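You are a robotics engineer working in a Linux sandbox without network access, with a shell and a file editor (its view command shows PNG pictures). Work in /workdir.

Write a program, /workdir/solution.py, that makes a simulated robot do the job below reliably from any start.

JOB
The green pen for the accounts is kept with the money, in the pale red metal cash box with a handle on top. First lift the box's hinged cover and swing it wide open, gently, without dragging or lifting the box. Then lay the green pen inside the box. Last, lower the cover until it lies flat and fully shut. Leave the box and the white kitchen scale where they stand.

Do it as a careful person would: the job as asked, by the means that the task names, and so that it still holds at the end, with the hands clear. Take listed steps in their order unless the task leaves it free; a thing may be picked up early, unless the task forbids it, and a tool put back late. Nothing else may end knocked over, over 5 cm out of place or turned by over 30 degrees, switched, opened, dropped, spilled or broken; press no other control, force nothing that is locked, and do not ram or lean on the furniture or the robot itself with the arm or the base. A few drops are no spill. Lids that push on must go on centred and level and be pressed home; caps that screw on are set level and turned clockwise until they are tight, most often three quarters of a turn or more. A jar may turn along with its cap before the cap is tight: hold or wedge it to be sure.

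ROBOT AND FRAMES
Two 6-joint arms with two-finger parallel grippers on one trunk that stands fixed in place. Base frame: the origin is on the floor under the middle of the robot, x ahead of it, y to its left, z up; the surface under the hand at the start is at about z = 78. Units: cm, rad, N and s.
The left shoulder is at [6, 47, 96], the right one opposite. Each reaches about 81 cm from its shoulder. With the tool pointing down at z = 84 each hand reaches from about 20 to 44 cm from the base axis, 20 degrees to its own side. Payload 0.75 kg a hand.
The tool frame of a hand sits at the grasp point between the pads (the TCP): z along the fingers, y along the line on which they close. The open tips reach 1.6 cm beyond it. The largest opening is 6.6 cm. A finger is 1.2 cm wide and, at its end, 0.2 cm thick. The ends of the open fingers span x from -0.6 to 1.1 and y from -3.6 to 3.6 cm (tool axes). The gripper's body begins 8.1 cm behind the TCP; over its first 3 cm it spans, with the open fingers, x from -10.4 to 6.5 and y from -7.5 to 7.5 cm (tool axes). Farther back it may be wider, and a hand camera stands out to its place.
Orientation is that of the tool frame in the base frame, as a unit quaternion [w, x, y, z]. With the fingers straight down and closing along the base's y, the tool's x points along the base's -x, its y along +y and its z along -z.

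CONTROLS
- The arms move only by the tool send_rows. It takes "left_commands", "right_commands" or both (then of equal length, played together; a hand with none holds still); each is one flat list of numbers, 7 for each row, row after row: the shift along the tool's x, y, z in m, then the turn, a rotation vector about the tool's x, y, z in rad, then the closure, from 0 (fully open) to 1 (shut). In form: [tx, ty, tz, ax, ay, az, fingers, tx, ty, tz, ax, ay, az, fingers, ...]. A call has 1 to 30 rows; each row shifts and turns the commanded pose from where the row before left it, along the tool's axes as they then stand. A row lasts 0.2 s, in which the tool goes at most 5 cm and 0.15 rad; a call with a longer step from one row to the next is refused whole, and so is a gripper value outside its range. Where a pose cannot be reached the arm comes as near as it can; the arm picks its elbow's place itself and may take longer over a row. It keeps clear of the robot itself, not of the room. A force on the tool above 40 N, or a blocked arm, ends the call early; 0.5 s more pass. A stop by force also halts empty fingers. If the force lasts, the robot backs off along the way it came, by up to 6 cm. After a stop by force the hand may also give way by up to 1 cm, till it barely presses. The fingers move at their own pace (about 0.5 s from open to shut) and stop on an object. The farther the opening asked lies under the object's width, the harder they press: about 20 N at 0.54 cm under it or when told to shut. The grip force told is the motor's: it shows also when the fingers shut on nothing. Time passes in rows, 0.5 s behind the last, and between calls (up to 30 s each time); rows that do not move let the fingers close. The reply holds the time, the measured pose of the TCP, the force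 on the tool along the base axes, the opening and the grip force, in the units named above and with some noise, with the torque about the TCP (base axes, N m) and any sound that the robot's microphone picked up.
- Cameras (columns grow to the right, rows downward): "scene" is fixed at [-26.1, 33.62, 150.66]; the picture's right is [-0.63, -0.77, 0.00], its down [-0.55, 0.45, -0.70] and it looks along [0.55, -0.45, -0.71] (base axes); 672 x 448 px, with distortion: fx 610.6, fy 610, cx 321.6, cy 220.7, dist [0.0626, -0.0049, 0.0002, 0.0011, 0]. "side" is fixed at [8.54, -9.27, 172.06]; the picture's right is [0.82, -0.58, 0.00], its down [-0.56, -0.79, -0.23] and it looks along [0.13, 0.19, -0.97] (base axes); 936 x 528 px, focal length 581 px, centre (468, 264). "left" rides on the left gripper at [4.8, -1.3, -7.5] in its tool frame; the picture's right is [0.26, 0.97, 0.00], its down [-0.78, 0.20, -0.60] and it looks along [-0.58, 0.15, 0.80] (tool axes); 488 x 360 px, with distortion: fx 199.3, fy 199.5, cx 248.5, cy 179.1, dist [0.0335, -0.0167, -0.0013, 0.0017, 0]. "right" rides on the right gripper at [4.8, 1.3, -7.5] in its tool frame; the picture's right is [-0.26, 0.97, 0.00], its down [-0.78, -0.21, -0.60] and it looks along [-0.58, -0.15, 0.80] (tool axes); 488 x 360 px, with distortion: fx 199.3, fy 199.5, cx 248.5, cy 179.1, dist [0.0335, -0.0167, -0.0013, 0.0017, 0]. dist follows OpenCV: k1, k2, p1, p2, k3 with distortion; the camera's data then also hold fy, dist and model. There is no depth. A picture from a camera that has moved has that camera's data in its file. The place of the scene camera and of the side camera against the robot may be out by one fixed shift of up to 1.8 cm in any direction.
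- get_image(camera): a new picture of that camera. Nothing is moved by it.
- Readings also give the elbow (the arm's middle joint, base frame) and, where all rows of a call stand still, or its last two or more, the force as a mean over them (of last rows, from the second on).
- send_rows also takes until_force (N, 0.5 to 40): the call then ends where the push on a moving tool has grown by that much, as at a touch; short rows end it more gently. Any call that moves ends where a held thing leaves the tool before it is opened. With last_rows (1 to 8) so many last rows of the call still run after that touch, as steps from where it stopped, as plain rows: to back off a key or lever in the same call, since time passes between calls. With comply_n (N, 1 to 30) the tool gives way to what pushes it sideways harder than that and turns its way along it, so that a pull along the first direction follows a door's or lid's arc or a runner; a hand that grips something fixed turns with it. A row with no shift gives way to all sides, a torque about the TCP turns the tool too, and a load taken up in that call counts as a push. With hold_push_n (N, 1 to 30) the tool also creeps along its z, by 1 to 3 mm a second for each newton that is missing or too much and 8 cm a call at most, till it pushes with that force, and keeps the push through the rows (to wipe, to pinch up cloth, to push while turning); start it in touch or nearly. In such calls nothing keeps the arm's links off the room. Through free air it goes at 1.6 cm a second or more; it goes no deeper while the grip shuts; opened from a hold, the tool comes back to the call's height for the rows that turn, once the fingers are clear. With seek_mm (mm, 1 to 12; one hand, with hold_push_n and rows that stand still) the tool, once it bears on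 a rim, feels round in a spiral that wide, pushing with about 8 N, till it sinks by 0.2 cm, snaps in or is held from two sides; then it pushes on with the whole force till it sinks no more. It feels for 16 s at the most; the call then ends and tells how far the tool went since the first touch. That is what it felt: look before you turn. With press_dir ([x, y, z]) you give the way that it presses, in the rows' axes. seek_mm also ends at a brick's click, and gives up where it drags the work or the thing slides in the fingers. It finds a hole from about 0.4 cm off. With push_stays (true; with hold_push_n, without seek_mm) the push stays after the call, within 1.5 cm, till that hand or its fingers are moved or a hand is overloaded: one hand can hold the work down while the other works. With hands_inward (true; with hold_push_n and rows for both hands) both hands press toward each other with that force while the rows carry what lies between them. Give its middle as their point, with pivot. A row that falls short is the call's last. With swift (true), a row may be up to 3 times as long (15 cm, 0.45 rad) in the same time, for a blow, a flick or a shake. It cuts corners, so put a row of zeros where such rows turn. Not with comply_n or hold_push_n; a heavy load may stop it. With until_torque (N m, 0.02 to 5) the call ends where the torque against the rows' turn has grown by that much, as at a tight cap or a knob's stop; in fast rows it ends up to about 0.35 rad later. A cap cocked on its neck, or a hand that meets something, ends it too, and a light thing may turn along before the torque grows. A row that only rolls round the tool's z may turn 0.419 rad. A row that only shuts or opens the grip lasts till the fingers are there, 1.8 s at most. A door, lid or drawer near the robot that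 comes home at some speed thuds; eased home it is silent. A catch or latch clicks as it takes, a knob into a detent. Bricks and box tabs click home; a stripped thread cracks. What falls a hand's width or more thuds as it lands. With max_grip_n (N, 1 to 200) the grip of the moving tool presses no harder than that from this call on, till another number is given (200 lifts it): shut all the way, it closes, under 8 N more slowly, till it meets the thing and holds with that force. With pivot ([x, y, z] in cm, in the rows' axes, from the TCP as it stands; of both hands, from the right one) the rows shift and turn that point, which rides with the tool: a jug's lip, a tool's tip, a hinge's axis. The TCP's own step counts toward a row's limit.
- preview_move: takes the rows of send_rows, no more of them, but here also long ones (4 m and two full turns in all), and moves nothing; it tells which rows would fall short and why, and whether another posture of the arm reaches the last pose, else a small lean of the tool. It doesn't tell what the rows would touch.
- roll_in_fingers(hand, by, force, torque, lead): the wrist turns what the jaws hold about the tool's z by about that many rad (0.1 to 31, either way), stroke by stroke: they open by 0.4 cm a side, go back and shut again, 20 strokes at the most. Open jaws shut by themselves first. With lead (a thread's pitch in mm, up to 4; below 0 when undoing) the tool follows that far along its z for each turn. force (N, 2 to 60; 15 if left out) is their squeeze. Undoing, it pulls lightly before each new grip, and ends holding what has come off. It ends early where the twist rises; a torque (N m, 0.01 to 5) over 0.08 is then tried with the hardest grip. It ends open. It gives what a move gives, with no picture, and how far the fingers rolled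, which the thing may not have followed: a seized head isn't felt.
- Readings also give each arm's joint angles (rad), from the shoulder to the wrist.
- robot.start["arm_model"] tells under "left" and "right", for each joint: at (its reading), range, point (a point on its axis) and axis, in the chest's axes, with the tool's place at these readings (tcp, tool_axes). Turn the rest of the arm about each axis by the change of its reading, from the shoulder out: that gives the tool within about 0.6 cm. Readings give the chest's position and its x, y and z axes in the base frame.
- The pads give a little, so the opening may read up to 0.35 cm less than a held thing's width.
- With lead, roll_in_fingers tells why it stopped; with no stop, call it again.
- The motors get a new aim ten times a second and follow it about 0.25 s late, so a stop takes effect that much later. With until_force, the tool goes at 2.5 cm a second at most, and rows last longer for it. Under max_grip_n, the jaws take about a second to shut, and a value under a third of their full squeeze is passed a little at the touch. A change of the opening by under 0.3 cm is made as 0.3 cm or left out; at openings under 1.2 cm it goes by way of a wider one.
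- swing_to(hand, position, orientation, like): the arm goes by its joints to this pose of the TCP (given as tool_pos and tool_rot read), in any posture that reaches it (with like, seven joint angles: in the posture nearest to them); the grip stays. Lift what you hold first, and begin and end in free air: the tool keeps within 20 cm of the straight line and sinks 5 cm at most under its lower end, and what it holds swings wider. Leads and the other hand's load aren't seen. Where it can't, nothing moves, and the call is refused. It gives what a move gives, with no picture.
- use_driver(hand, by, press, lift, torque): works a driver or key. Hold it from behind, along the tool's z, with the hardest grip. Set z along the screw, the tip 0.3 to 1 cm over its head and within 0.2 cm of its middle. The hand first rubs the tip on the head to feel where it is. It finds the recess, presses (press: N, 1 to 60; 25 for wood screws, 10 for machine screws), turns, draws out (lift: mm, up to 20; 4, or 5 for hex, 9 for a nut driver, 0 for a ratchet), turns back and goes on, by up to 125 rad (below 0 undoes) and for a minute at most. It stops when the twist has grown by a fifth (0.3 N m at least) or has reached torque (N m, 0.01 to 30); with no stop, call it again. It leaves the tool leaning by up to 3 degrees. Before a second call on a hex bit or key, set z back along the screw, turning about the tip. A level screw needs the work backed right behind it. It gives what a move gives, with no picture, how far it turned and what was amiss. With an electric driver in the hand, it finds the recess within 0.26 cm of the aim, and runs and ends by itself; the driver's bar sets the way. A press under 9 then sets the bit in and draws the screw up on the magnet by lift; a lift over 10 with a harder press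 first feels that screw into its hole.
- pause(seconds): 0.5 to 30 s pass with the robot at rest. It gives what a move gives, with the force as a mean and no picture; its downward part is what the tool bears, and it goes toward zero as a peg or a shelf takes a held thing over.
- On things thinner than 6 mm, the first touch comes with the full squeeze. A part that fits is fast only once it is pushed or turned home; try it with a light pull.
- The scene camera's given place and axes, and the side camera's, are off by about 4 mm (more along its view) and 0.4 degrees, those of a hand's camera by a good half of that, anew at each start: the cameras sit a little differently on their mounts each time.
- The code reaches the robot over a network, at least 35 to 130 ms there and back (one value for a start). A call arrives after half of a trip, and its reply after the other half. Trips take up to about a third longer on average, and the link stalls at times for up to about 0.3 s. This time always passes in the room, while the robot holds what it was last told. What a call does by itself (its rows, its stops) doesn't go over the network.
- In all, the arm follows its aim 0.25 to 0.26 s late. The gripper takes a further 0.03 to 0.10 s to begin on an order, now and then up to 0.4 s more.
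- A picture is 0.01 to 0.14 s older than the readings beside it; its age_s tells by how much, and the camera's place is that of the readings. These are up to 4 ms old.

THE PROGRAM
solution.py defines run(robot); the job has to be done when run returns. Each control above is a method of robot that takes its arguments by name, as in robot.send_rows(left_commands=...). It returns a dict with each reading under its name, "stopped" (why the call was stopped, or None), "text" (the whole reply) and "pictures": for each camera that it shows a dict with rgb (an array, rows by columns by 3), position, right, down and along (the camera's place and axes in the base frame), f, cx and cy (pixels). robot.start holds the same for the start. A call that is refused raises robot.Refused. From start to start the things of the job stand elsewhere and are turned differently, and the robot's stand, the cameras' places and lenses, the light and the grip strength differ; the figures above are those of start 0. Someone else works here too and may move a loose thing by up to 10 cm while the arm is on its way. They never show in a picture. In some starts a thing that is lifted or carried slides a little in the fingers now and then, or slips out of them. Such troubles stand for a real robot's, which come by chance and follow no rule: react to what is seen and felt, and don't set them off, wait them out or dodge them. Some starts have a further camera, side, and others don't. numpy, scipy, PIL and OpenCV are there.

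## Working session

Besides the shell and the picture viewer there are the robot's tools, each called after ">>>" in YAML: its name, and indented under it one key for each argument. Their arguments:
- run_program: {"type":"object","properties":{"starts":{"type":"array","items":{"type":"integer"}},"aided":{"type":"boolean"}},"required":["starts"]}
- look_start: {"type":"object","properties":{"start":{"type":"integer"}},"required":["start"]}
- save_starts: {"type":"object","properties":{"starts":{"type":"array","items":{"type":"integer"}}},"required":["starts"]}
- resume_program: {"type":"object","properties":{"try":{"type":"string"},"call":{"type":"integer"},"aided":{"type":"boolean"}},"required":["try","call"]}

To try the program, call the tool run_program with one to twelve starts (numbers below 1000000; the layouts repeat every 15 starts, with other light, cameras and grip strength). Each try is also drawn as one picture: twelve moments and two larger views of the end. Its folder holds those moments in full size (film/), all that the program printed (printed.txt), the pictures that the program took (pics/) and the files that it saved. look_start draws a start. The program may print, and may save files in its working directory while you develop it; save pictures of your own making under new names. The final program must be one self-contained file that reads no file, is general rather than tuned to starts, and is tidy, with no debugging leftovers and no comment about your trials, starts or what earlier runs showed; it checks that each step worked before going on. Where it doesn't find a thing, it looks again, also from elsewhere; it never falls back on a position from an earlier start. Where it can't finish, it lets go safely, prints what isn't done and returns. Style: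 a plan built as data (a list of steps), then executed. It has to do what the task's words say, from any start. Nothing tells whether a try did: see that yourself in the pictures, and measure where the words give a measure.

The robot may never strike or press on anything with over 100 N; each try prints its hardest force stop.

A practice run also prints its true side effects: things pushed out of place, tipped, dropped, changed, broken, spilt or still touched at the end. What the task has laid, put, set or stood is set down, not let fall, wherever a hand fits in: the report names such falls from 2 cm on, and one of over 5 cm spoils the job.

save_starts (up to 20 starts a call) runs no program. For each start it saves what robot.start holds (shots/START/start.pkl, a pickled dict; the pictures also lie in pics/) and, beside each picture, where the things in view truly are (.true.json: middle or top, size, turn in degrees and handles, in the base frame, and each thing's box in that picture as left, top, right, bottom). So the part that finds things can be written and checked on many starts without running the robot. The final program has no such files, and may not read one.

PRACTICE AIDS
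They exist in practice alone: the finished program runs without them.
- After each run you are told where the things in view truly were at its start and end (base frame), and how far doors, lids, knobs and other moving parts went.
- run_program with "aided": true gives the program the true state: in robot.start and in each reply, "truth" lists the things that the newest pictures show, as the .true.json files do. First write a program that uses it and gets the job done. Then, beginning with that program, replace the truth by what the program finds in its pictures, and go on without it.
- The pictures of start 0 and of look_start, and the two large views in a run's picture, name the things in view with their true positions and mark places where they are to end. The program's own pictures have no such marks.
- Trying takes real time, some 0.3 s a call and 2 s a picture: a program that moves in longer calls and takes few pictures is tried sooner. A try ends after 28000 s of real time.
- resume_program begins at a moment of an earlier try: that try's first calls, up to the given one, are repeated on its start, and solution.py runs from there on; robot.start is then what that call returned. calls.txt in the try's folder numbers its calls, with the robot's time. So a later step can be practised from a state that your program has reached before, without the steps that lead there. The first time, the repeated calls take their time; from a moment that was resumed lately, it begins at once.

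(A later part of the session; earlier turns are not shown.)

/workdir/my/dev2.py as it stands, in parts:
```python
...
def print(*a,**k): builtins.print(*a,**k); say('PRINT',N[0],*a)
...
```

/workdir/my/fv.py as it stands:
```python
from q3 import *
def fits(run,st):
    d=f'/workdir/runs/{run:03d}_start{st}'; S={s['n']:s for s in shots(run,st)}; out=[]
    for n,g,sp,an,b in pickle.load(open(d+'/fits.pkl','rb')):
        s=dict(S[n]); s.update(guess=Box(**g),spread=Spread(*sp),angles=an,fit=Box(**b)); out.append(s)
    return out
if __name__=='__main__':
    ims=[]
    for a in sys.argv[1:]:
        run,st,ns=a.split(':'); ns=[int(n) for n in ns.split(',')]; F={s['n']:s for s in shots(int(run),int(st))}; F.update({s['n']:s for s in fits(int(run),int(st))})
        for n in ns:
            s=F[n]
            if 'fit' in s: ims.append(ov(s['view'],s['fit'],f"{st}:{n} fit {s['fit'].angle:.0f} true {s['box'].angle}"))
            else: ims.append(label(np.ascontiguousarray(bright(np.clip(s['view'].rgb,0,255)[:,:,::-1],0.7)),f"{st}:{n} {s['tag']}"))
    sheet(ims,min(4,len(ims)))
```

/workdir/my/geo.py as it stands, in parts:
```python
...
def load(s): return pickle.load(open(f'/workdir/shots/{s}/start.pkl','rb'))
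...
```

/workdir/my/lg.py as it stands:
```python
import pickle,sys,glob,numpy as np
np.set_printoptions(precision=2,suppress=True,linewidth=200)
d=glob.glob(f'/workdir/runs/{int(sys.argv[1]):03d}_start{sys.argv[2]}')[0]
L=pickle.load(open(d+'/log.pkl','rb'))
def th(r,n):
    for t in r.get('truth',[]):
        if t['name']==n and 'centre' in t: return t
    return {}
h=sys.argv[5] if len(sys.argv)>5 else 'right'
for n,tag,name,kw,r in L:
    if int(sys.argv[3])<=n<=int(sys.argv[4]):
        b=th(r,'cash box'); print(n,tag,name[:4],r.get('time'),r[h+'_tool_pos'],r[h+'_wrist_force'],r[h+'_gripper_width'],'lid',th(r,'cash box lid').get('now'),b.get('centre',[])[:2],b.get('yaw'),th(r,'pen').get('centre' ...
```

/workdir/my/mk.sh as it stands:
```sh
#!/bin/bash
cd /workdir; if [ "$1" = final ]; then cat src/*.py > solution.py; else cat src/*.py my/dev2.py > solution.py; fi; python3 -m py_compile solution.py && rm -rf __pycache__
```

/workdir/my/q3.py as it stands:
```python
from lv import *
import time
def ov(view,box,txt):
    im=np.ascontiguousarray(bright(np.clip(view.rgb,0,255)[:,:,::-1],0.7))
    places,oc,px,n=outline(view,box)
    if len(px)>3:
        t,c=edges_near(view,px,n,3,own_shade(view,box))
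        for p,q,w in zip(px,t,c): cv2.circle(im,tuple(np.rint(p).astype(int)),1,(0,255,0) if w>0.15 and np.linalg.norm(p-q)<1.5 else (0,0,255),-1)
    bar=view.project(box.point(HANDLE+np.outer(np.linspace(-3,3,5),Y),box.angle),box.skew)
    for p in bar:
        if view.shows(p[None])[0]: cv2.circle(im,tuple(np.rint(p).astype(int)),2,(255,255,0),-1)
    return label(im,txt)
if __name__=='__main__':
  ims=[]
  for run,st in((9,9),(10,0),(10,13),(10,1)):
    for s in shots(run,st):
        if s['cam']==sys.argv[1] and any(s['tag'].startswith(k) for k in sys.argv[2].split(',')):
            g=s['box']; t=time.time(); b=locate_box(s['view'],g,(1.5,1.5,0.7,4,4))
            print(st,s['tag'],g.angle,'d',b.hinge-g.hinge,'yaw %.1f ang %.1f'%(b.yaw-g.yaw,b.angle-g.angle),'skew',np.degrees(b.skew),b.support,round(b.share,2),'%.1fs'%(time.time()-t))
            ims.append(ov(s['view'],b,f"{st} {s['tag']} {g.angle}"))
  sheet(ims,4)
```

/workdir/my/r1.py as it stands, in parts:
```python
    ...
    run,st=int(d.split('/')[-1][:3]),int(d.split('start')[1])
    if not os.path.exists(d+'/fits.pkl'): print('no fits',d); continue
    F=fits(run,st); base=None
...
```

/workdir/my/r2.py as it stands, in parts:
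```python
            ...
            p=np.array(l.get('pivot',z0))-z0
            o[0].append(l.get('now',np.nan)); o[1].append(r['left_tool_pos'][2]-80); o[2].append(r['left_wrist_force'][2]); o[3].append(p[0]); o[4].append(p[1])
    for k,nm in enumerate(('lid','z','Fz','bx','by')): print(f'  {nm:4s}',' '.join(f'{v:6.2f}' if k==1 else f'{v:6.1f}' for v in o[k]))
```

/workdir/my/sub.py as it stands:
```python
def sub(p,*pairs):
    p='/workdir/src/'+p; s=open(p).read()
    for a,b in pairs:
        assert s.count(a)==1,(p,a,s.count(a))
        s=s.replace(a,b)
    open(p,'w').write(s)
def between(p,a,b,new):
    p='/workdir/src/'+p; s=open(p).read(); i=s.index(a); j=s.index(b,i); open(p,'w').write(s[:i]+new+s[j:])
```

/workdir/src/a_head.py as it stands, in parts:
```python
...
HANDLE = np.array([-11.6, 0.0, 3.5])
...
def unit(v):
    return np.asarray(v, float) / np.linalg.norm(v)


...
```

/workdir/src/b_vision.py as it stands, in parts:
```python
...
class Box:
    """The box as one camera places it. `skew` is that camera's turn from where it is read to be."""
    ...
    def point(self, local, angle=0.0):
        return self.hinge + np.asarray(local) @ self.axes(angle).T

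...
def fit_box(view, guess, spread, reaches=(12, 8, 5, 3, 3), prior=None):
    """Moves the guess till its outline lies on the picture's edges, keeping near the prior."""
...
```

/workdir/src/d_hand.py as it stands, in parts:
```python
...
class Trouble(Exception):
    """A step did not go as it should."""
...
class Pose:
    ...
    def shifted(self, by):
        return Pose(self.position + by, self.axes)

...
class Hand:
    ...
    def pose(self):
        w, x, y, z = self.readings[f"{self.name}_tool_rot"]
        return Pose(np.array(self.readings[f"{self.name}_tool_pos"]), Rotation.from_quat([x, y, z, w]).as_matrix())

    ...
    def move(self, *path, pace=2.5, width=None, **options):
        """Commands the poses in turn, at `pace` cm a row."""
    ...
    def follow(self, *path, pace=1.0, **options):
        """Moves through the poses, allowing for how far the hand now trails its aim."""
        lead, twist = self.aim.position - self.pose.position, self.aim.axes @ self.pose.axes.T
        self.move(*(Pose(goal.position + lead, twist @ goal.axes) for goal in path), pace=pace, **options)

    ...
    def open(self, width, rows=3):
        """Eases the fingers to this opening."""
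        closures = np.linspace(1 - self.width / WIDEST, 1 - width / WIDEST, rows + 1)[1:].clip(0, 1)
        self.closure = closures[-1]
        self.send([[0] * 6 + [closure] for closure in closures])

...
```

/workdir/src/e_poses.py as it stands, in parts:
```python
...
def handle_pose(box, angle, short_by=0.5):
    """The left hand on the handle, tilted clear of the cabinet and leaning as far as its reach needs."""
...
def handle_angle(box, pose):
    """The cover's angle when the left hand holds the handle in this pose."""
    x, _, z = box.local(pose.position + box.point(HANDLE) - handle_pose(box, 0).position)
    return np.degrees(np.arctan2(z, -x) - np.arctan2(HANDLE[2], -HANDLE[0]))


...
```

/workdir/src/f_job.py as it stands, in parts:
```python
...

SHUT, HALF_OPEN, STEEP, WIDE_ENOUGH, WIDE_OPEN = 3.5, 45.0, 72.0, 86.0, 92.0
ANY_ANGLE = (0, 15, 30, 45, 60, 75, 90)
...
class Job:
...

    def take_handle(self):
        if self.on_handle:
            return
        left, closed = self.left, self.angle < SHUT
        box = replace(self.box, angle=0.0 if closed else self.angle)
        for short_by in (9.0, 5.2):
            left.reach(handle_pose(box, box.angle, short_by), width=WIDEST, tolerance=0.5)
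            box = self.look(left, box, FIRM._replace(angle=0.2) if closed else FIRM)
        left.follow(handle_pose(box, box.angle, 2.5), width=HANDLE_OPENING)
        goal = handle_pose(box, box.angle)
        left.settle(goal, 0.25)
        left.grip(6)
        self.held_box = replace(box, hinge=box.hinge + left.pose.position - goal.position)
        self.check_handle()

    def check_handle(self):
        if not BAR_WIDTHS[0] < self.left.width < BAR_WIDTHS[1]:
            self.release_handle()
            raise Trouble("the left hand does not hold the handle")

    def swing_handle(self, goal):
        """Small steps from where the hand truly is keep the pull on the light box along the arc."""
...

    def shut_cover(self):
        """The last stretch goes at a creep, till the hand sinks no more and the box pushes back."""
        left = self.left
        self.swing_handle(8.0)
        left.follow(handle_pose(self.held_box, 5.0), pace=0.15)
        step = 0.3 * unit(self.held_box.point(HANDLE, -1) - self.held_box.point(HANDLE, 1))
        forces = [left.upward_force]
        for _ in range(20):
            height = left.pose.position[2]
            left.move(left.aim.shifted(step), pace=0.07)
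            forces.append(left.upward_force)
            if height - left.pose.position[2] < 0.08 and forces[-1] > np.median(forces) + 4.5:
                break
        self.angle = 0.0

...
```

>>> run_program:
  starts: [63,83,71,88]
  aided: true

```text
start 63: the program ran to its end; ended at 235 s after 201 calls; force stops 0; side effects: none; picture: runs/019_start63/film.png
truly, at the start (base frame, cm): cash box lid middle [49.9, -0.1, 84.7], turned to -0.0 degrees (shut 0.0, open 100.0); pen middle [37.8, -23.5, 78.5], turned -124.0 degrees; fenugreek drawer middle [63.2, -23.4, 111.9], slid to 0.0 (shut 0.0, open 11.3); pepper drawer middle [63.2, -23.4, 102.4], slid to 0.0 (shut 0.0, open 11.3); cardamom drawer middle [63.2, -11.1, 111.9], slid to 0.0 (shut 0.0, open 11.3); peanuts drawer middle [63.2, -23.4, 121.4], slid to 0.0 (shut 0.0, open 11.3); coriander drawer middle [63.2, -11.1, 102.4], slid to 0.0 (shut 0.0, open 11.3); dried anchovies drawer middle [63.2, -11.1, 121.4], slid to 0.0 (shut 0.0, open 11.3); turmeric drawer middle [63.2, 13.5, 102.4], slid to 0.0 (shut 0.0, open 11.3); curry powder drawer middle [63.2, 13.5, 111.9], slid to 0.0 (shut 0.0, open 11.3); cash box middle [50.0, -0.1, 81.0], turned -90.0 degrees; cumin drawer middle [63.2, 1.2, 102.4], slid to 0.0 (shut 0.0, open 11.3); cloves drawer middle [63.2, 1.2, 111.9], slid to 0.0 (shut 0.0, open 11.3); kitchen scale tare button middle [51.4, -28.6, 79.9], slid to -0.0 (shut 0.0, open 0.2); salt drawer middle [63.2, 13.5, 121.4], slid to 0.0 (shut 0.0, open 11.3); toasted coconut drawer middle [63.2, -23.4, 130.9], slid to 0.0 (shut 0.0, open 11.3)
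truly, at the end (base frame, cm): cash box lid middle [50.0, 0.1, 84.7], turned to -0.0 degrees (shut 0.0, open 100.0); pen middle [37.8, -23.5, 78.5], turned -124.0 degrees; cash box middle [50.1, 0.1, 81.0], turned -88.0 degrees; cumin drawer middle [63.2, 1.2, 102.4], slid to 0.0 (shut 0.0, open 11.3); coriander drawer middle [63.2, -11.1, 102.4], slid to 0.0 (shut 0.0, open 11.3); turmeric drawer middle [63.2, 13.5, 102.4], slid to 0.0 (shut 0.0, open 11.3); cloves drawer middle [63.2, 1.2, 111.9], slid to 0.0 (shut 0.0, open 11.3); cardamom drawer middle [63.2, -11.1, 111.9], slid to 0.0 (shut 0.0, open 11.3); curry powder drawer middle [63.2, 13.5, 111.9], slid to 0.0 (shut 0.0, open 11.3); kitchen scale middle [60.0, -23.1, 78.9], turned -90.0 degrees; pepper drawer middle [63.2, -23.4, 102.4], slid to 0.0 (shut 0.0, open 11.3); kitchen scale tare button middle [51.4, -28.6, 79.9], slid to -0.0 (shut 0.0, open 0.2); coconut jam can middle [57.0, 30.2, 84.0], turned -81.0 degrees; sugar packet middle [65.0, 1.1, 119.9], turned -90.0 degrees; sugar drawer middle [63.2, 1.2, 121.4], slid to 0.0 (shut 0.0, open 11.3); fenugreek drawer middle [63.2, -23.4, 111.9], slid to 0.0 (shut 0.0, open 11.3)
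truly, parts that move: cash box lid turns from 0 (shut) to 100 (open) degrees: -0 at the start, -0 to 35.6 on the way, -0 at the end; fenugreek drawer slides from 0 (shut) to 113 (open) mm: 0 at the start, 0 to 0 on the way, 0 at the end; pepper drawer slides from 0 (shut) to 113 (open) mm: 0 at the start, 0 to 0 on the way, 0 at the end; cardamom drawer slides from 0 (shut) to 113 (open) mm: 0 at the start, 0 to 0 on the way, 0 at the end; peanuts drawer slides from 0 (shut) to 113 (open) mm: 0 at the start, 0 to 0 on the way, 0 at the end; coriander drawer slides from 0 (shut) to 113 (open) mm: 0 at the start, 0 to 0 on the way, 0 at the end; dried anchovies drawer slides from 0 (shut) to 113 (open) mm: 0 at the start, 0 to 0 on the way, 0 at the end; turmeric drawer slides from 0 (shut) to 113 (open) mm: 0 at the start, 0 to 0 on the way, 0 at the end

start 83: the program ran to its end; ended at 246 s after 213 calls; force stops 0; side effects: none; picture: runs/019_start83/film.png
truly, at the start (base frame, cm): cash box lid middle [44.9, -6.3, 84.7], turned to -0.0 degrees (shut 0.0, open 100.0); pen middle [29.5, -12.1, 78.5], turned -89.0 degrees; nasi lemak packet middle [46.5, 56.4, 114.3]; nasi lemak packet middle [46.7, 67.1, 114.3]; packet tray middle [52.0, 62.0, 113.1], turned -90.0 degrees; cloves drawer middle [58.2, -13.8, 111.9], slid to 0.0 (shut 0.0, open 11.3); cumin drawer middle [58.2, -13.8, 102.4], slid to 0.0 (shut 0.0, open 11.3); cardamom drawer middle [58.2, -26.1, 111.9], slid to 0.0 (shut 0.0, open 11.3); sugar drawer middle [58.2, -13.8, 121.4], slid to 0.0 (shut 0.0, open 11.3); nasi lemak packet middle [57.2, 56.5, 114.3]; sugar packet middle [60.0, -13.9, 119.9], turned -90.0 degrees; coriander drawer middle [58.2, -26.1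, 102.4], slid to 0.0 (shut 0.0, open 11.3); dried anchovies drawer middle [58.2, -26.1, 121.4], slid to 0.0 (shut 0.0, open 11.3); evaporated milk can middle [42.9, 47.5, 84.0], turned -95.0 degrees; curry powder drawer middle [58.2, -1.5, 111.9], slid to 0.0 (shut 0.0, open 11.3); lychees can middle [43.1, 39.6, 84.0], turned -98.0 degrees
truly, at the end (base frame, cm): cash box lid middle [43.9, -6.3, 84.7], turned to -0.0 degrees (shut 0.0, open 100.0); pen middle [29.5, -12.1, 78.5], turned -89.0 degrees; cash box middle [44.1, -6.3, 81.0], turned -88.0 degrees; turmeric drawer middle [58.2, -1.5, 102.4], slid to 0.0 (shut 0.0, open 11.3); cumin drawer middle [58.2, -13.8, 102.4], slid to 0.0 (shut 0.0, open 11.3); coconut jam can middle [52.0, 15.2, 84.0], turned -81.0 degrees; curry powder drawer middle [58.2, -1.5, 111.9], slid to 0.0 (shut 0.0, open 11.3); cloves drawer middle [58.2, -13.8, 111.9], slid to 0.0 (shut 0.0, open 11.3); coriander drawer middle [58.2, -26.1, 102.4], slid to 0.0 (shut 0.0, open 11.3); kitchen scale middle [55.0, -29.3, 78.9], turned -90.0 degrees; kitchen scale tare button middle [46.4, -34.8, 79.9], slid to -0.0 (shut 0.0, open 0.2); coconut jam can middle [60.9, 15.3, 84.0], turned -91.0 degrees; sweet corn can middle [52.1, 23.1, 84.0], turned -95.0 degrees; cardamom drawer middle [58.2, -26.1, 111.9], slid to 0.0 (shut 0.0, open 11.3); salt drawer middle [58.2, -1.5, 121.4], slid to 0.0 (shut 0.0, open 11.3); sugar drawer middle [58.2, -13.8, 121.4], slid to 0.0 (shut 0.0, open 11.3)
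truly, parts that move: cash box lid turns from 0 (shut) to 100 (open) degrees: -0 at the start, -0 to 29.6 on the way, -0 at the end; cloves drawer slides from 0 (shut) to 113 (open) mm: 0 at the start, 0 to 0 on the way, 0 at the end; cumin drawer slides from 0 (shut) to 113 (open) mm: 0 at the start, 0 to 0 on the way, 0 at the end; cardamom drawer slides from 0 (shut) to 113 (open) mm: 0 at the start, 0 to 0 on the way, 0 at the end; sugar drawer slides from 0 (shut) to 113 (open) mm: 0 at the start, 0 to 0 on the way, 0 at the end; coriander drawer slides from 0 (shut) to 113 (open) mm: 0 at the start, 0 to 0 on the way, 0 at the end; dried anchovies drawer slides from 0 (shut) to 113 (open) mm: 0 at the start, 0 to 0 on the way, 0 at the end; curry powder drawer slides from 0 (shut) to 113 (open) mm: 0 at the start, 0 to 0 on the way, 0 at the end

start 71: the program ran to its end; ended at 240 s after 201 calls; force stops 0; side effects: none; picture: runs/019_start71/film.png
truly, at the start (base frame, cm): cash box lid middle [44.9, 1.0, 84.7], turned to -0.0 degrees (shut 0.0, open 100.0); pen middle [31.1, -18.5, 78.5], turned 72.0 degrees; turmeric drawer middle [58.2, 13.4, 102.4], slid to 0.0 (shut 0.0, open 11.3); curry powder drawer middle [58.2, 13.4, 111.9], slid to 0.0 (shut 0.0, open 11.3); cumin drawer middle [58.2, 1.1, 102.4], slid to 0.0 (shut 0.0, open 11.3); cloves drawer middle [58.2, 1.1, 111.9], slid to 0.0 (shut 0.0, open 11.3); cash box middle [45.0, 1.0, 81.0], turned -90.0 degrees; cardamom drawer middle [58.2, -11.2, 111.9], slid to 0.0 (shut 0.0, open 11.3); salt drawer middle [58.2, 13.4, 121.4], slid to 0.0 (shut 0.0, open 11.3); sugar drawer middle [58.2, 1.1, 121.4], slid to 0.0 (shut 0.0, open 11.3); coriander drawer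 middle [58.2, -11.2, 102.4], slid to 0.0 (shut 0.0, open 11.3); dried anchovies drawer middle [58.2, -11.2, 121.4], slid to 0.0 (shut 0.0, open 11.3); fenugreek drawer middle [58.2, -23.5, 111.9], slid to 0.0 (shut 0.0, open 11.3); pepper drawer middle [58.2, -23.5, 102.4], slid to 0.0 (shut 0.0, open 11.3); peanuts drawer middle [58.2, -23.5, 121.4], slid to 0.0 (shut 0.0, open 11.3); sesame drawer middle [58.2, -11.2, 130.9], slid to 0.0 (shut 0.0, open 11.3)
truly, at the end (base frame, cm): cash box lid middle [44.5, 1.5, 84.7], turned to -0.0 degrees (shut 0.0, open 100.0); pen middle [31.1, -18.5, 78.5], turned 72.0 degrees; cash box middle [44.6, 1.5, 81.0], turned -90.0 degrees; cumin drawer middle [58.2, 1.1, 102.4], slid to 0.0 (shut 0.0, open 11.3); turmeric drawer middle [58.2, 13.4, 102.4], slid to 0.0 (shut 0.0, open 11.3); coriander drawer middle [58.2, -11.2, 102.4], slid to 0.0 (shut 0.0, open 11.3); cloves drawer middle [58.2, 1.1, 111.9], slid to 0.0 (shut 0.0, open 11.3); curry powder drawer middle [58.2, 13.4, 111.9], slid to 0.0 (shut 0.0, open 11.3); cardamom drawer middle [58.2, -11.2, 111.9], slid to 0.0 (shut 0.0, open 11.3); kitchen scale middle [55.0, -22.0, 78.9], turned -90.0 degrees; coconut jam can middle [52.0, 30.2, 84.0], turned -81.0 degrees; kitchen scale tare button middle [46.4, -27.5, 79.9], slid to -0.0 (shut 0.0, open 0.2); pepper drawer middle [58.2, -23.5, 102.4], slid to 0.0 (shut 0.0, open 11.3); sugar drawer middle [58.2, 1.1, 121.4], slid to 0.0 (shut 0.0, open 11.3); salt drawer middle [58.2, 13.4, 121.4], slid to 0.0 (shut 0.0, open 11.3); coconut jam can middle [60.9, 30.3, 84.0], turned -91.0 degrees
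truly, parts that move: cash box lid turns from 0 (shut) to 100 (open) degrees: -0 at the start, -0 to 32.2 on the way, -0 at the end; turmeric drawer slides from 0 (shut) to 113 (open) mm: 0 at the start, 0 to 0 on the way, 0 at the end; curry powder drawer slides from 0 (shut) to 113 (open) mm: 0 at the start, 0 to 0 on the way, 0 at the end; cumin drawer slides from 0 (shut) to 113 (open) mm: 0 at the start, 0 to 0 on the way, 0 at the end; cloves drawer slides from 0 (shut) to 113 (open) mm: 0 at the start, 0 to 0 on the way, 0 at the end; cardamom drawer slides from 0 (shut) to 113 (open) mm: 0 at the start, 0 to 0 on the way, 0 at the end; salt drawer slides from 0 (shut) to 113 (open) mm: 0 at the start, 0 to 0 on the way, 0 at the end; sugar drawer slides from 0 (shut) to 113 (open) mm: 0 at the start, 0 to 0 on the way, 0 at the end

start 88: the program ran to its end; ended at 206 s after 181 calls; force stops 0; side effects: none; picture: runs/019_start88/film.png
truly, at the start (base frame, cm): cash box lid middle [40.0, 11.0, 84.7], turned to -0.0 degrees (shut 0.0, open 100.0); pen middle [31.6, -12.9, 78.5], turned 109.0 degrees; curry powder drawer middle [58.2, 18.4, 111.9], slid to 0.0 (shut 0.0, open 11.3); coriander drawer middle [58.2, -6.2, 102.4], slid to 0.0 (shut 0.0, open 11.3); cardamom drawer middle [58.2, -6.2, 111.9], slid to 0.0 (shut 0.0, open 11.3); kitchen scale tare button middle [41.5, -17.5, 79.9], slid to -0.0 (shut 0.0, open 0.2); turmeric drawer middle [58.2, 18.4, 102.4], slid to 0.0 (shut 0.0, open 11.3); salt drawer middle [58.2, 18.4, 121.4], slid to 0.0 (shut 0.0, open 11.3); pepper drawer middle [58.2, -18.5, 102.4], slid to 0.0 (shut 0.0, open 11.3); fenugreek drawer middle [58.2, -18.5, 111.9], slid to 0.0 (shut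 0.0, open 11.3); cloves drawer middle [58.2, 6.1, 111.9], slid to 0.0 (shut 0.0, open 11.3); dried anchovies drawer middle [58.2, -6.2, 121.4], slid to 0.0 (shut 0.0, open 11.3); cumin drawer middle [58.2, 6.1, 102.4], slid to 0.0 (shut 0.0, open 11.3); sugar drawer middle [58.2, 6.1, 121.4], slid to 0.0 (shut 0.0, open 11.3); cash box middle [40.1, 11.0, 81.0], turned -90.0 degrees; peanuts drawer middle [58.2, -18.5, 121.4], slid to 0.0 (shut 0.0, open 11.3)
truly, at the end (base frame, cm): cash box lid middle [39.1, 11.7, 84.7], turned to -0.0 degrees (shut 0.0, open 100.0); pen middle [31.6, -12.9, 78.5], turned 109.0 degrees; cash box middle [39.3, 11.7, 81.0], turned -85.0 degrees; cumin drawer middle [58.2, 6.1, 102.4], slid to 0.0 (shut 0.0, open 11.3); turmeric drawer middle [58.2, 18.4, 102.4], slid to 0.0 (shut 0.0, open 11.3); cloves drawer middle [58.2, 6.1, 111.9], slid to 0.0 (shut 0.0, open 11.3); curry powder drawer middle [58.2, 18.4, 111.9], slid to 0.0 (shut 0.0, open 11.3); coriander drawer middle [58.2, -6.2, 102.4], slid to 0.0 (shut 0.0, open 11.3); coconut jam can middle [52.0, 35.2, 84.0], turned -81.0 degrees; kitchen scale middle [50.1, -12.0, 78.9], turned -90.0 degrees; kitchen scale tare button middle [41.5, -17.5, 79.9], slid to -0.0 (shut 0.0, open 0.2); cardamom drawer middle [58.2, -6.2, 111.9], slid to 0.0 (shut 0.0, open 11.3); sugar drawer middle [58.2, 6.1, 121.4], slid to 0.0 (shut 0.0, open 11.3); salt drawer middle [58.2, 18.4, 121.4], slid to 0.0 (shut 0.0, open 11.3); coconut jam can middle [60.9, 35.3, 84.0], turned -91.0 degrees; sweet corn can middle [52.1, 43.1, 84.0], turned -95.0 degrees
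truly, parts that move: cash box lid turns from 0 (shut) to 100 (open) degrees: -0 at the start, -0 to 30.5 on the way, -0 at the end; curry powder drawer slides from 0 (shut) to 113 (open) mm: 0 at the start, 0 to 0 on the way, 0 at the end; coriander drawer slides from 0 (shut) to 113 (open) mm: 0 at the start, 0 to 0 on the way, 0 at the end; cardamom drawer slides from 0 (shut) to 113 (open) mm: 0 at the start, 0 to 0 on the way, 0 at the end; kitchen scale tare button slides from 0 (shut) to 2 (open) mm: -0 at the start, -0 to -0 on the way, -0 at the end; turmeric drawer slides from 0 (shut) to 113 (open) mm: 0 at the start, 0 to 0 on the way, 0 at the end; salt drawer slides from 0 (shut) to 113 (open) mm: 0 at the start, 0 to 0 on the way, 0 at the end; pepper drawer slides from 0 (shut) to 113 (open) mm: 0 at the start, 0 to 0 on the way, 0 at the end
```

```bash
cd /workdir/my; cat > r3.py <<'E'
import pickle,glob,numpy as np,sys
def th(r,n):
    for t in r.get('truth',[]):
        if t['name']==n and 'centre' in t: return t
    return {}
for d in sorted(sum((glob.glob(f'/workdir/runs/{int(r):03d}_start*') for r in sys.argv[1:]),[])):
    L=pickle.load(open(d+'/log.pkl','rb')); print(d[-11:]); seg={}; prev=None
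    for n,tag,name,kw,r in L:
        l=th(r,'cash box lid'); b=th(r,'cash box')
        if not l or not b: continue
        cur=(l['now'],*l['pivot'][:2],b['yaw'],r['left_wrist_force'][2],'heard' in r['text'] and name!='get_image')
        if tag not in seg: seg[tag]=[prev or cur]
        seg[tag].append(cur); prev=cur
    for tag,v in seg.items():
        v=np.array(v,float)
        if tag=='x' or tag=='': print('   x heard',v[:,5].sum()); continue
        p=v[:,1:3]-v[0,1:3]
        print(f"   {tag} n {len(v)} end {v[-1,0]:.1f} max {v[:,0].max():.1f} maxstep {np.abs(np.diff(v[:,0])).max():.1f} far {np.linalg.norm(p,axis=1).max():.1f} path {np.linalg.norm(np.diff(p,axis=0),axis=1).sum():.1f} yaw {np.abs(v[:,3]-v[0,3]).max():.0f} Fz {v[-1,4]}")
E
python3 r3.py 19
```

```text
019_start63
   x heard 0.0
   x heard 0.0
   lift0 n 12 end 34.3 max 34.3 maxstep 9.0 far 0.8 path 1.3 yaw 1 Fz -5.8
   shut0 n 16 end -0.0 max 35.2 maxstep 8.9 far 1.0 path 1.7 yaw 1 Fz 3.3
   lift1 n 14 end 30.2 max 30.2 maxstep 5.9 far 0.4 path 0.7 yaw 1 Fz -5.9
   shut1 n 19 end -0.0 max 30.4 maxstep 7.4 far 0.8 path 1.3 yaw 1 Fz 3.8
   lift2 n 14 end 34.7 max 34.7 maxstep 5.1 far 1.2 path 2.1 yaw 1 Fz -3.7
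   shut2 n 29 end -0.0 max 35.6 maxstep 7.7 far 1.7 path 3.4 yaw 2 Fz 9.3
   lift3 n 15 end 32.6 max 32.6 maxstep 4.5 far 0.2 path 0.7 yaw 1 Fz -5.2
   shut3 n 23 end -0.0 max 32.9 maxstep 9.1 far 0.5 path 1.9 yaw 1 Fz 4.2
019_start71
   x heard 0.0
   x heard 0.0
   lift0 n 12 end 32.0 max 32.2 maxstep 9.2 far 0.7 path 1.3 yaw 1 Fz -3.1
   shut0 n 19 end -0.0 max 32.0 maxstep 4.9 far 0.7 path 1.1 yaw 1 Fz 11.4
   lift1 n 14 end 28.4 max 28.4 maxstep 3.9 far 0.3 path 0.7 yaw 0 Fz -7.4
   shut1 n 17 end -0.0 max 29.4 maxstep 7.7 far 0.4 path 1.2 yaw 1 Fz 5.1
   lift2 n 15 end 31.3 max 31.3 maxstep 5.3 far 0.9 path 1.4 yaw 1 Fz -7.6
   shut2 n 24 end -0.0 max 32.1 maxstep 5.2 far 0.7 path 0.8 yaw 1 Fz 13.0
   lift3 n 15 end 29.0 max 29.0 maxstep 5.1 far 0.4 path 0.6 yaw 0 Fz -7.6
   shut3 n 22 end -0.0 max 30.7 maxstep 9.5 far 0.5 path 1.6 yaw 1 Fz 5.3
019_start83
   x heard 0.0
   lift0 n 12 end 28.5 max 28.5 maxstep 6.0 far 0.4 path 0.6 yaw 0 Fz -1.6
   shut0 n 23 end -0.0 max 28.5 maxstep 5.1 far 0.4 path 0.9 yaw 0 Fz 16.9
   lift1 n 16 end 29.5 max 29.5 maxstep 4.8 far 0.4 path 0.8 yaw 1 Fz -0.6
   shut1 n 22 end -0.0 max 29.6 maxstep 8.8 far 0.5 path 1.3 yaw 2 Fz 10.0
   lift2 n 15 end 29.2 max 29.2 maxstep 5.4 far 0.4 path 0.9 yaw 1 Fz 1.2
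   shut2 n 22 end -0.0 max 29.2 maxstep 6.3 far 0.8 path 2.1 yaw 1 Fz 4.0
   lift3 n 15 end 29.1 max 29.1 maxstep 3.7 far 0.4 path 0.8 yaw 0 Fz -2.3
   shut3 n 21 end -0.0 max 29.1 maxstep 10.1 far 0.3 path 0.8 yaw 1 Fz 6.2
019_start88
   x heard 0.0
   x heard 1.0
   lift0 n 12 end 28.6 max 28.6 maxstep 4.4 far 0.2 path 0.8 yaw 0 Fz -6.3
   shut0 n 13 end -0.0 max 28.6 maxstep 3.8 far 0.1 path 0.2 yaw 1 Fz 11.4
   lift1 n 17 end 30.5 max 30.5 maxstep 3.8 far 0.5 path 0.7 yaw 1 Fz -4.5
   shut1 n 23 end -0.0 max 30.5 maxstep 4.6 far 0.4 path 0.8 yaw 1 Fz 17.6
   lift2 n 16 end 27.2 max 27.2 maxstep 6.0 far 0.2 path 0.5 yaw 1 Fz -2.4
   shut2 n 16 end -0.0 max 27.2 maxstep 3.8 far 0.1 path 0.2 yaw 0 Fz 12.5
   lift3 n 16 end 28.4 max 28.4 maxstep 3.4 far 0.3 path 0.6 yaw 1 Fz 1.2
   shut3 n 14 end -0.0 max 28.4 maxstep 6.5 far 0.1 path 0.1 yaw 0 Fz 7.9
```

```bash
cd /workdir/my; grep -H '!!' ../runs/019_*/out.txt; python3 r2.py shut3 19; python3 r2.py lift3 19
```

```text
../runs/019_start83/out.txt:!! 201 shut3 ['heard: thud']
../runs/019_start88/out.txt:!! 95 x ['heard: thud']
019_start63
  lid    32.9   23.8   20.5   20.8   20.8   20.4   19.0   16.6   15.0   13.2   10.5    3.9    3.6    3.0    2.9    2.4    2.0    1.1    1.1    0.9    0.2   -0.0
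  z     13.02  11.63  11.05  11.13  11.13  11.05  10.81  10.38  10.12   9.74   9.23   7.92   7.87   7.73   7.71   7.58   7.54   7.34   7.34   7.29   7.16   7.12
  Fz      5.9    4.2    0.2   -2.8   -3.5   -1.8   -0.8   -2.1   -2.3   -1.6   -0.7   -3.5   -2.6   -2.1   -2.2   -1.2   -0.6   -0.3    1.0    3.2    2.9    4.2
  bx      0.0    0.3    0.3    0.4    0.3    0.3    0.3    0.3   -0.3   -0.3   -0.3   -0.3   -0.3   -0.3   -0.3   -0.3   -0.3   -0.3   -0.3   -0.2   -0.2   -0.2
  by      0.0   -0.2   -0.1    0.0    0.3    0.4    0.4    0.4    0.3    0.3    0.3    0.3    0.3    0.3    0.3    0.3    0.3    0.3    0.3    0.3    0.3    0.3
019_start71
  lid    29.7   30.7   21.2   18.6   15.1   14.0   14.0   11.9   10.3    9.8    9.8    4.3    3.5    2.7    1.8    1.8    0.5    0.0   -0.0   -0.0   -0.0
  z     13.40  13.56  11.99  11.53  10.91  10.70  10.70  10.29  10.01   9.90   9.91   8.84   8.65   8.50   8.32   8.31   8.06   7.95   7.94   7.85   7.81
  Fz     -5.6    6.8    4.4    5.0    2.1   -1.4   -2.9   -0.8   -1.1   -0.2   -0.4   -0.3   -0.7   -0.2   -0.7    1.6   -0.2    1.1    4.0    4.2    5.3
  bx      0.0    0.0    0.2    0.3    0.5    0.6    0.6    0.6    0.6    0.6    0.4    0.4    0.4    0.4    0.4    0.4    0.4    0.4    0.4    0.4    0.4
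  by      0.0   -0.2   -0.4   -0.4   -0.4   -0.3   -0.3   -0.1   -0.1   -0.1   -0.1   -0.2   -0.2   -0.2   -0.2   -0.2   -0.2   -0.2   -0.2   -0.2   -0.2
019_start83
  lid    29.0   27.5   19.6   19.3   19.0   15.1   14.4   11.9   11.7   10.9   10.1   -0.0   -0.0   -0.0   -0.0   -0.0   -0.0   -0.0   -0.0   -0.0
  z     12.92  12.57  11.27  11.20  11.16  10.47  10.35   9.90   9.85   9.70   9.52   7.59   7.58   7.57   7.57   7.55   7.53   7.52   7.48   7.47
  Fz      1.7    8.2    5.9    3.2    3.7    1.2    0.6    0.4    0.0    1.1    2.3   -1.7   -0.9    1.3    1.4    1.1    4.3    4.3    5.6    6.2
  bx      0.0    0.1    0.2    0.2    0.2    0.2    0.2    0.1    0.1    0.1    0.1   -0.1   -0.1   -0.1   -0.1   -0.1   -0.1   -0.1   -0.1   -0.1
  by      0.0   -0.1   -0.1   -0.1   -0.1   -0.1    0.0    0.0    0.0    0.0    0.0   -0.2   -0.2   -0.2   -0.2   -0.2   -0.2   -0.2   -0.2   -0.3
019_start88
  lid    27.0   25.6   22.3   20.7   18.1   16.3   15.1   12.6   10.5    7.5    1.0    0.4   -0.0
  z     12.96  12.77  12.24  11.98  11.57  11.23  11.03  10.60  10.23   9.67   8.40   8.27   8.19
  Fz      2.2    4.2    3.9    4.8    4.6    4.3    3.6    5.7    5.6    5.8    2.5    3.3    7.9
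  bx      0.0    0.0    0.0    0.0    0.0    0.0    0.0    0.0   -0.1   -0.1   -0.1   -0.1   -0.1
  by      0.0    0.0    0.0    0.0    0.0    0.0    0.0    0.0    0.0    0.0    0.0    0.0    0.0
019_start63
  lid     0.5    2.5    5.1    6.8    9.8   12.5   14.4   14.9   18.8   21.1   24.2   27.2   28.1   32.6
  z      7.37   7.77   8.29   8.59   9.18   9.66   9.99  10.09  10.76  11.17  11.69  12.17  12.31  12.98
  Fz     -2.0   -2.1   -3.5   -3.9   -4.2   -4.7   -4.9   -6.0   -7.1   -6.8   -6.1   -4.7   -2.6   -5.2
  bx      0.0    0.0    0.0    0.0    0.0    0.1    0.1    0.1    0.1    0.1    0.1    0.0    0.1    0.0
  by      0.0    0.0    0.0    0.0    0.0    0.0    0.0    0.0    0.1    0.1    0.2    0.2    0.1    0.0
019_start71
  lid     0.3    3.0    5.8    7.9    9.6   11.9   13.9   15.9   17.5   20.4   23.5   23.9   29.0   29.0
  z      8.11   8.69   9.23   9.63   9.93  10.38  10.77  11.13  11.43  11.93  12.47  12.53  13.30  13.32
  Fz     -2.4   -3.0   -3.6   -5.0   -4.4   -6.2   -4.3   -6.2   -7.6   -6.7   -6.3   -6.2   -5.9   -7.6
  bx      0.0    0.0    0.0    0.0    0.0    0.0    0.0    0.0    0.0    0.0    0.0   -0.1   -0.2   -0.4
  by      0.0    0.0    0.0    0.0   -0.1   -0.1   -0.1   -0.1   -0.1    0.0    0.0    0.0    0.0    0.1
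019_start83
  lid     0.4    1.4    5.0    6.9    9.3   12.1   12.6   16.3   18.0   20.7   23.2   25.5   29.1   29.1
  z      7.66   7.89   8.61   9.00   9.49   9.98  10.10  10.77  11.08  11.57  12.01  12.37  12.94  12.95
  Fz      0.1   -2.4   -4.9   -5.6   -5.8   -6.3   -7.7   -7.6   -7.5   -8.2   -7.8   -7.6   -6.4   -2.3
  bx      0.0   -0.1    0.0    0.0    0.1    0.1    0.2    0.2    0.2    0.2    0.2    0.2    0.1    0.1
  by      0.0    0.0    0.0    0.0    0.0    0.0    0.0    0.0    0.1    0.1    0.1    0.2    0.2    0.2
019_start88
  lid     0.0    1.2    4.0    7.4    8.5   10.8   12.6   14.9   17.2   19.8   21.4   23.4   25.7   28.2   28.4
  z      7.98   8.23   8.78   9.46   9.66  10.13  10.45  10.88  11.31  11.74  12.03  12.36  12.76  13.16  13.19
  Fz     -3.8   -4.8   -5.7   -6.4   -7.6   -8.0  -10.3  -10.1  -11.2  -10.9  -10.8  -10.2  -10.3  -10.6    1.2
  bx      0.0   -0.1    0.0    0.2    0.2    0.2    0.2    0.3    0.3    0.3    0.3    0.3    0.3    0.3    0.3
  by      0.0    0.0    0.0   -0.1   -0.1   -0.1   -0.1   -0.1   -0.1   -0.1   -0.1   -0.1   -0.1   -0.1   -0.1
```

```bash
cd /workdir/my; python3 r2.py shut1 19; python3 lg.py 19 88 88 100 left
```

```text
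019_start63
  lid    30.4   28.0   25.3   17.9   10.6    6.3    4.3    4.1    3.2    2.9    2.8    1.9    1.5    1.5    0.8    0.5   -0.0   -0.0
  z     12.65  12.29  11.86  10.58   9.22   8.39   7.96   7.92   7.77   7.70   7.67   7.51   7.43   7.43   7.28   7.22   7.10   7.08
  Fz      1.3    2.9    6.4    4.0    0.5   -3.1   -5.7   -3.6   -5.1   -4.1   -2.1   -1.9   -2.0    0.3   -0.8    1.4    3.8    3.8
  bx      0.0    0.2    0.4    0.5    0.7    0.8    0.7    0.7    0.7    0.7    0.7    0.7    0.7    0.7    0.7    0.7    0.7    0.7
  by      0.0   -0.3   -0.4   -0.5   -0.3   -0.2   -0.1   -0.1   -0.1   -0.1   -0.1   -0.1   -0.1   -0.1   -0.1   -0.1   -0.1   -0.1
019_start71
  lid    29.4   28.5   25.4   21.6   16.7   12.6    9.5    1.8    1.4    1.1    0.6   -0.0   -0.0   -0.0   -0.0   -0.0
  z     13.35  13.20  12.72  12.09  11.20  10.43   9.83   8.28   8.20   8.15   8.05   7.93   7.92   7.91   7.91   7.83
  Fz      0.5    5.6    6.2    5.8    4.0    2.0    0.9   -3.5   -3.8   -0.6   -2.4   -0.8    2.9    2.6    2.8    5.1
  bx      0.0    0.1    0.2    0.3    0.3    0.6    0.6    0.6    0.6    0.6    0.6    0.6    0.6    0.6    0.6    0.6
  by      0.0   -0.2   -0.3   -0.3   -0.3   -0.3   -0.2   -0.1   -0.1   -0.1   -0.1   -0.1   -0.1   -0.1   -0.1   -0.1
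019_start83
  lid    29.6   28.1   25.0   19.6   14.5   10.7   10.2    9.5    9.5    0.7    0.1   -0.0   -0.0   -0.0   -0.0   -0.0   -0.0   -0.0   -0.0   -0.0   -0.0
  z     12.97  12.71  12.18  11.27  10.37   9.65   9.56   9.41   9.40   7.69   7.59   7.56   7.53   7.52   7.48   7.44   7.38   7.22   7.21   7.13   7.08
  Fz      5.9    8.6    8.5    6.7    3.4    1.7    1.3    0.9    3.2   -0.6    0.2    2.4    3.0    3.7    5.0    5.5    5.3    6.8    7.3    9.3   10.0
  bx      0.0    0.1    0.2    0.2    0.3    0.4    0.4    0.3   -0.2   -0.2   -0.2   -0.2   -0.2   -0.2   -0.2   -0.2   -0.2   -0.3   -0.3   -0.3   -0.3
  by      0.0    0.0   -0.1   -0.1    0.0    0.1    0.1    0.1    0.0    0.0    0.0    0.0    0.0    0.0    0.0    0.0    0.0    0.0    0.0    0.0    0.0
019_start88
  lid    30.5   30.0   27.2   24.0   21.1   18.2   15.0   12.9   11.4   10.2    5.6    4.6    3.5    1.8    0.3   -0.0   -0.0   -0.0   -0.0   -0.0   -0.0   -0.0
  z     13.00  12.93  12.50  11.97  11.51  10.97  10.38  10.01   9.73   9.48   8.60   8.38   8.15   7.85   7.53   7.41   7.30   7.15   6.91   6.71   6.66   6.65
  Fz      1.0    6.3    7.9    7.5    7.5    6.2    4.6    5.0    3.9    5.5    5.8    5.1    6.9    5.7    5.0    8.7    9.2    9.4   10.2   10.6   11.6   17.6
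  bx      0.0    0.0    0.0    0.0    0.1    0.1    0.2    0.2    0.2    0.2    0.2    0.2    0.2    0.2    0.2    0.2    0.2    0.2    0.2    0.0    0.0    0.0
  by      0.0   -0.2   -0.2   -0.3   -0.3   -0.3   -0.3   -0.2   -0.2   -0.2   -0.2   -0.2   -0.2   -0.2   -0.2   -0.2   -0.2   -0.2   -0.2   -0.1   -0.1   -0.1
88 shut1 send 105.5 [35.79, 12.25, 86.71] [7.9, -5.4, 10.6] 0.4 lid -0.0 [39.8, 11.2] -89.0 
89 shut1 send 107.2 [35.77, 12.28, 86.66] [3.0, 2.5, 11.6] 0.36 lid -0.0 [39.7, 11.2] -89.0 
90 shut1 send 108.8 [35.78, 12.28, 86.65] [4.8, -1.4, 17.6] 0.36 lid -0.0 [39.7, 11.2] -89.0 
91 x send 110.6 [36.3, 12.28, 87.16] [7.9, -2.0, 19.8] 2.77 lid -0.0 [39.6, 11.2] -89.0 
92 x send 111.9 [35.03, 12.38, 87.15] [7.6, -6.1, 3.4] 2.87 lid -0.0 [38.8, 11.6] -86.0 
93 x send 113.1 [34.75, 12.62, 87.67] [-0.4, -1.3, -9.7] 3.0 lid -0.0 [38.8, 11.6] -86.0 
94 x send 114.1 [35.52, 12.41, 88.75] [-4.0, 1.4, -7.9] 3.04 lid 3.0 [38.8, 11.6] -85.0 
95 x send 115.2 [33.62, 12.18, 92.11] [0.6, 2.5, -9.5] 3.0 lid -0.0 [38.8, 11.6] -85.0 
96 x send 116.4 [27.77, 11.94, 98.48] [5.1, -15.0, 0.5] 6.6 lid -0.0 [38.8, 11.6] -85.0 
97 x get_ 116.4 [27.77, 11.94, 98.48] [5.1, -15.0, 0.5] 6.6 lid -0.0 [38.8, 11.6] -85.0 
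98 x send 118.5 [29.99, 12.03, 94.97] [-5.6, 13.6, -2.8] 6.6 lid -0.0 [38.8, 11.6] -85.0 
99 x get_ 118.5 [29.99, 12.03, 94.97] [-5.6, 13.6, -2.8] 6.6 lid -0.0 [38.8, 11.6] -85.0 
100 x send 119.9 [31.85, 12.08, 92.32] [-7.2, 9.9, 0.0] 6.6 lid -0.0 [38.8, 11.6] -85.0 
```

```bash
cd /workdir/my; cat > r4.py <<'E'
import pickle,glob,numpy as np,sys
exec(''.join(open(f).read() for f in sorted(glob.glob('/workdir/src/[abcde]_*.py'))))
def th(r,n):
    for t in r.get('truth',[]):
        if t['name']==n and 'centre' in t: return t
    return {}
for d in sorted(sum((glob.glob(f'/workdir/runs/{int(r):03d}_start*') for r in sys.argv[1:]),[])):
    L=pickle.load(open(d+'/log.pkl','rb')); F={n:Box(**b) for n,g,s,a,b in pickle.load(open(d+'/fits.pkl','rb'))}
    o=[]; box=None
    for n,tag,name,kw,r in L:
        if tag=='take_handle':
            if n in F: box=F[n]
            elif box: held=replace(box,hinge=box.hinge+np.array(r['left_tool_pos'])-handle_pose(box,box.angle).position)
        if tag=='shut_cover': o.append(f"{handle_angle(held,Pose(np.array(r['left_tool_pos']),None)):.1f}/{th(r,'cash box lid').get('now')}")
    print(d[-11:],' '.join(o[-9:]))
E
python3 r4.py 12 18
```

```text
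012_start60 10.0/10.7 8.5/9.3 5.0/5.8 3.5/4.2 2.2/2.9 0.8/1.6 -0.6/0.2 -0.8/-0.0 -0.8/-0.0
012_start65 1.2/4.4 -0.3/2.9 -2.3/0.9 -3.5/-0.0 -3.7/-0.0 -4.5/-0.0 -5.6/-0.0 -5.6/-0.0 -5.6/-0.0
012_start68 
012_start73 7.0/6.9 5.2/5.0 3.9/3.8 2.0/1.9 0.8/0.7 0.0/-0.0 -0.3/-0.0 -0.8/-0.0 -1.0/-0.0
018_start62 6.6/7.6 4.4/5.4 3.3/4.1 2.0/2.9 0.2/1.1 -0.4/0.5 -1.9/-0.0 -1.9/-0.0 -2.2/-0.0
018_start63 7.0/7.8 5.4/6.3 5.0/5.9 4.8/5.7 4.0/5.0 3.5/4.5 2.8/3.8 2.3/3.4 2.3/3.4
018_start66 17.5/16.0 13.7/12.0 9.9/8.0 7.9/6.1 4.8/2.8 3.6/1.5 2.1/0.1 1.9/-0.0 1.9/-0.0
018_start71 4.8/5.1 4.3/4.6 3.6/3.9 2.8/3.1 1.8/2.2 1.3/1.6 0.4/0.7 -0.3/-0.0 -0.5/-0.0
018_start83 6.5/6.8 5.4/5.7 4.0/4.4 3.2/3.6 1.5/2.0 0.6/1.1 -0.3/0.3 -0.6/0.0 -0.5/-0.0
018_start88 14.4/12.9 11.6/10.0 7.7/6.2 5.1/3.4 3.5/1.8 2.1/0.4 1.5/-0.0 1.3/-0.0 1.1/-0.0
```

```bash
cd /workdir/my; python3 - <<'E'
from sub import *
between('f_job.py',"    def swing_handle","    def lift_cover",'''    def swing_handle(self, goal):
        """Small steps along the arc, each making up for the miss of the last, do not drag the light box."""
        left = self.left
        wanted = handle_angle(self.held_box, left.pose)
        way = np.sign(goal - wanted)
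        for _ in range(30):
            self.angle = handle_angle(self.held_box, left.pose)
            if way * (goal - self.angle) < 1.5:
                return
            wanted += np.clip(goal - wanted, -2, 2)
            left.follow(Pose(handle_pose(self.held_box, wanted).position, left.pose.axes), pace=0.3)
            self.check_handle()
        raise Trouble("the cover does not follow the handle")

''')
between('f_job.py',"    def shut_cover","    def release_handle",'''    def shut_cover(self):
        """The last stretch goes at a creep, till the hand hardly sinks and the box pushes back."""
        left = self.left
        self.swing_handle(6.0)
        step = 0.3 * unit(self.held_box.point(HANDLE, -1) - self.held_box.point(HANDLE, 1))
        forces = [left.upward_force]
        for _ in range(20):
            height = left.pose.position[2]
            left.move(left.aim.shifted(step), pace=0.07)
            forces.append(left.upward_force)
            resting = height - left.pose.position[2] < 0.13 and forces[-1] > np.median(forces) + 3.5
            if resting or handle_angle(self.held_box, left.pose) < -4:
                break
        self.angle = 0.0

''')
E
cat > r5.py <<'E'
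from fv import *
import os,glob
for d in sorted(glob.glob('/workdir/runs/01[289]_start*')):
    run,st=int(d.split('/')[-1][:3]),int(d.split('start')[1])
    for s in fits(run,st):
        if s['cam']=='left' and abs(s['box'].angle)<0.3 and s['spread'].angle>20:
            f=s['fit']; g=replace(s['guess'],angle=0.0)
            b=fit_box(s['view'],replace(f,angle=0.0),s['spread']._replace(angle=0.2),prior=g)
            c=fit_box(s['view'],f,s['spread']._replace(angle=2.0),prior=g)
            print(f"{run}:{st}:{s['n']} {s['tag']} free {f.angle:.1f} {f.support} {f.share:.2f} | pinned {b.support} {b.share:.2f} | soft {c.angle:.1f} {c.support}",flush=True)
E
python3 r5.py
```

```text
12:60:6 watch_box free -1.0 129 0.99 | pinned 129 0.99 | soft -0.9 129
12:60:162 check_shut free -1.6 114 0.99 | pinned 110 0.89 | soft -1.1 112
12:65:6 watch_box free -0.7 121 0.95 | pinned 121 0.95 | soft -0.6 121
12:65:176 check_shut free -1.1 118 0.98 | pinned 119 0.98 | soft -0.2 119
12:68:6 watch_box free 0.1 116 0.98 | pinned 116 0.98 | soft 0.1 116
12:73:6 watch_box free 4.4 113 0.96 | pinned 104 0.94 | soft 2.1 112
12:73:183 check_shut free -0.3 122 0.98 | pinned 123 0.98 | soft -0.2 122
18:62:6 watch_box free 2.2 118 0.97 | pinned 117 0.97 | soft 1.7 118
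18:62:161 check_shut free -0.1 126 0.99 | pinned 125 0.99 | soft -0.1 126
18:63:6 watch_box free 2.9 119 0.98 | pinned 119 0.99 | soft 2.3 118
18:63:175 check_shut free -0.1 119 0.99 | pinned 119 1.00 | soft -0.1 119
18:66:6 watch_box free -0.4 126 0.99 | pinned 126 0.99 | soft -0.3 126
18:66:158 check_shut free 1.4 125 0.99 | pinned 125 1.00 | soft 1.1 126
18:71:6 watch_box free 1.7 118 0.98 | pinned 118 0.99 | soft 0.2 117
18:71:194 check_shut free -1.1 108 0.88 | pinned 106 0.85 | soft 0.1 106
18:83:6 watch_box free 0.6 123 0.99 | pinned 121 0.98 | soft 0.5 122
18:83:172 check_shut free -1.2 118 0.97 | pinned 118 0.98 | soft -0.6 118
18:88:6 watch_box free 2.1 118 0.97 | pinned 119 0.98 | soft 1.6 117
18:88:158 check_shut free 1.7 125 0.98 | pinned 125 0.98 | soft 0.9 126
19:63:6 x free 3.1 119 0.98 | pinned 118 0.99 | soft 2.4 119
19:63:46 x free 0.1 122 1.00 | pinned 122 1.00 | soft 0.1 122
19:63:91 x free 2.5 120 0.98 | pinned 117 0.97 | soft 1.3 117
19:63:148 x free 0.4 120 0.98 | pinned 118 0.98 | soft -0.0 118
19:71:6 x free 0.5 117 0.97 | pinned 117 0.97 | soft 0.1 117
19:71:51 x free 0.2 125 0.96 | pinned 125 0.96 | soft 0.1 125
19:71:96 x free 1.5 124 0.96 | pinned 125 0.98 | soft 0.7 126
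19:71:152 x free 3.0 124 0.96 | pinned 123 0.97 | soft 1.3 124
19:83:6 x free 0.4 124 0.99 | pinned 123 0.99 | soft 0.3 124
19:83:56 x free -4.7 122 0.99 | pinned 117 0.97 | soft -0.2 117
19:83:113 x free -4.9 120 0.96 | pinned 117 0.97 | soft -1.4 115
19:83:166 x free -5.0 121 0.97 | pinned 116 0.96 | soft -1.4 116
19:88:6 x free 1.9 120 0.98 | pinned 120 0.99 | soft 1.5 119
19:88:44 x free -0.7 126 1.00 | pinned 126 0.99 | soft -0.6 126
19:88:97 x free 1.9 117 0.96 | pinned 116 0.95 | soft 0.9 115
19:88:141 x free 2.8 125 0.99 | pinned 123 0.99 | soft 2.1 125
```

```bash
cd /workdir/my; python3 - <<'E'
from sub import *
sub('f_job.py',("WIDE_OPEN = 3.5, 45.0","WIDE_OPEN = 5.5, 45.0"))
E
./mk.sh
```

```text
(no output)
```

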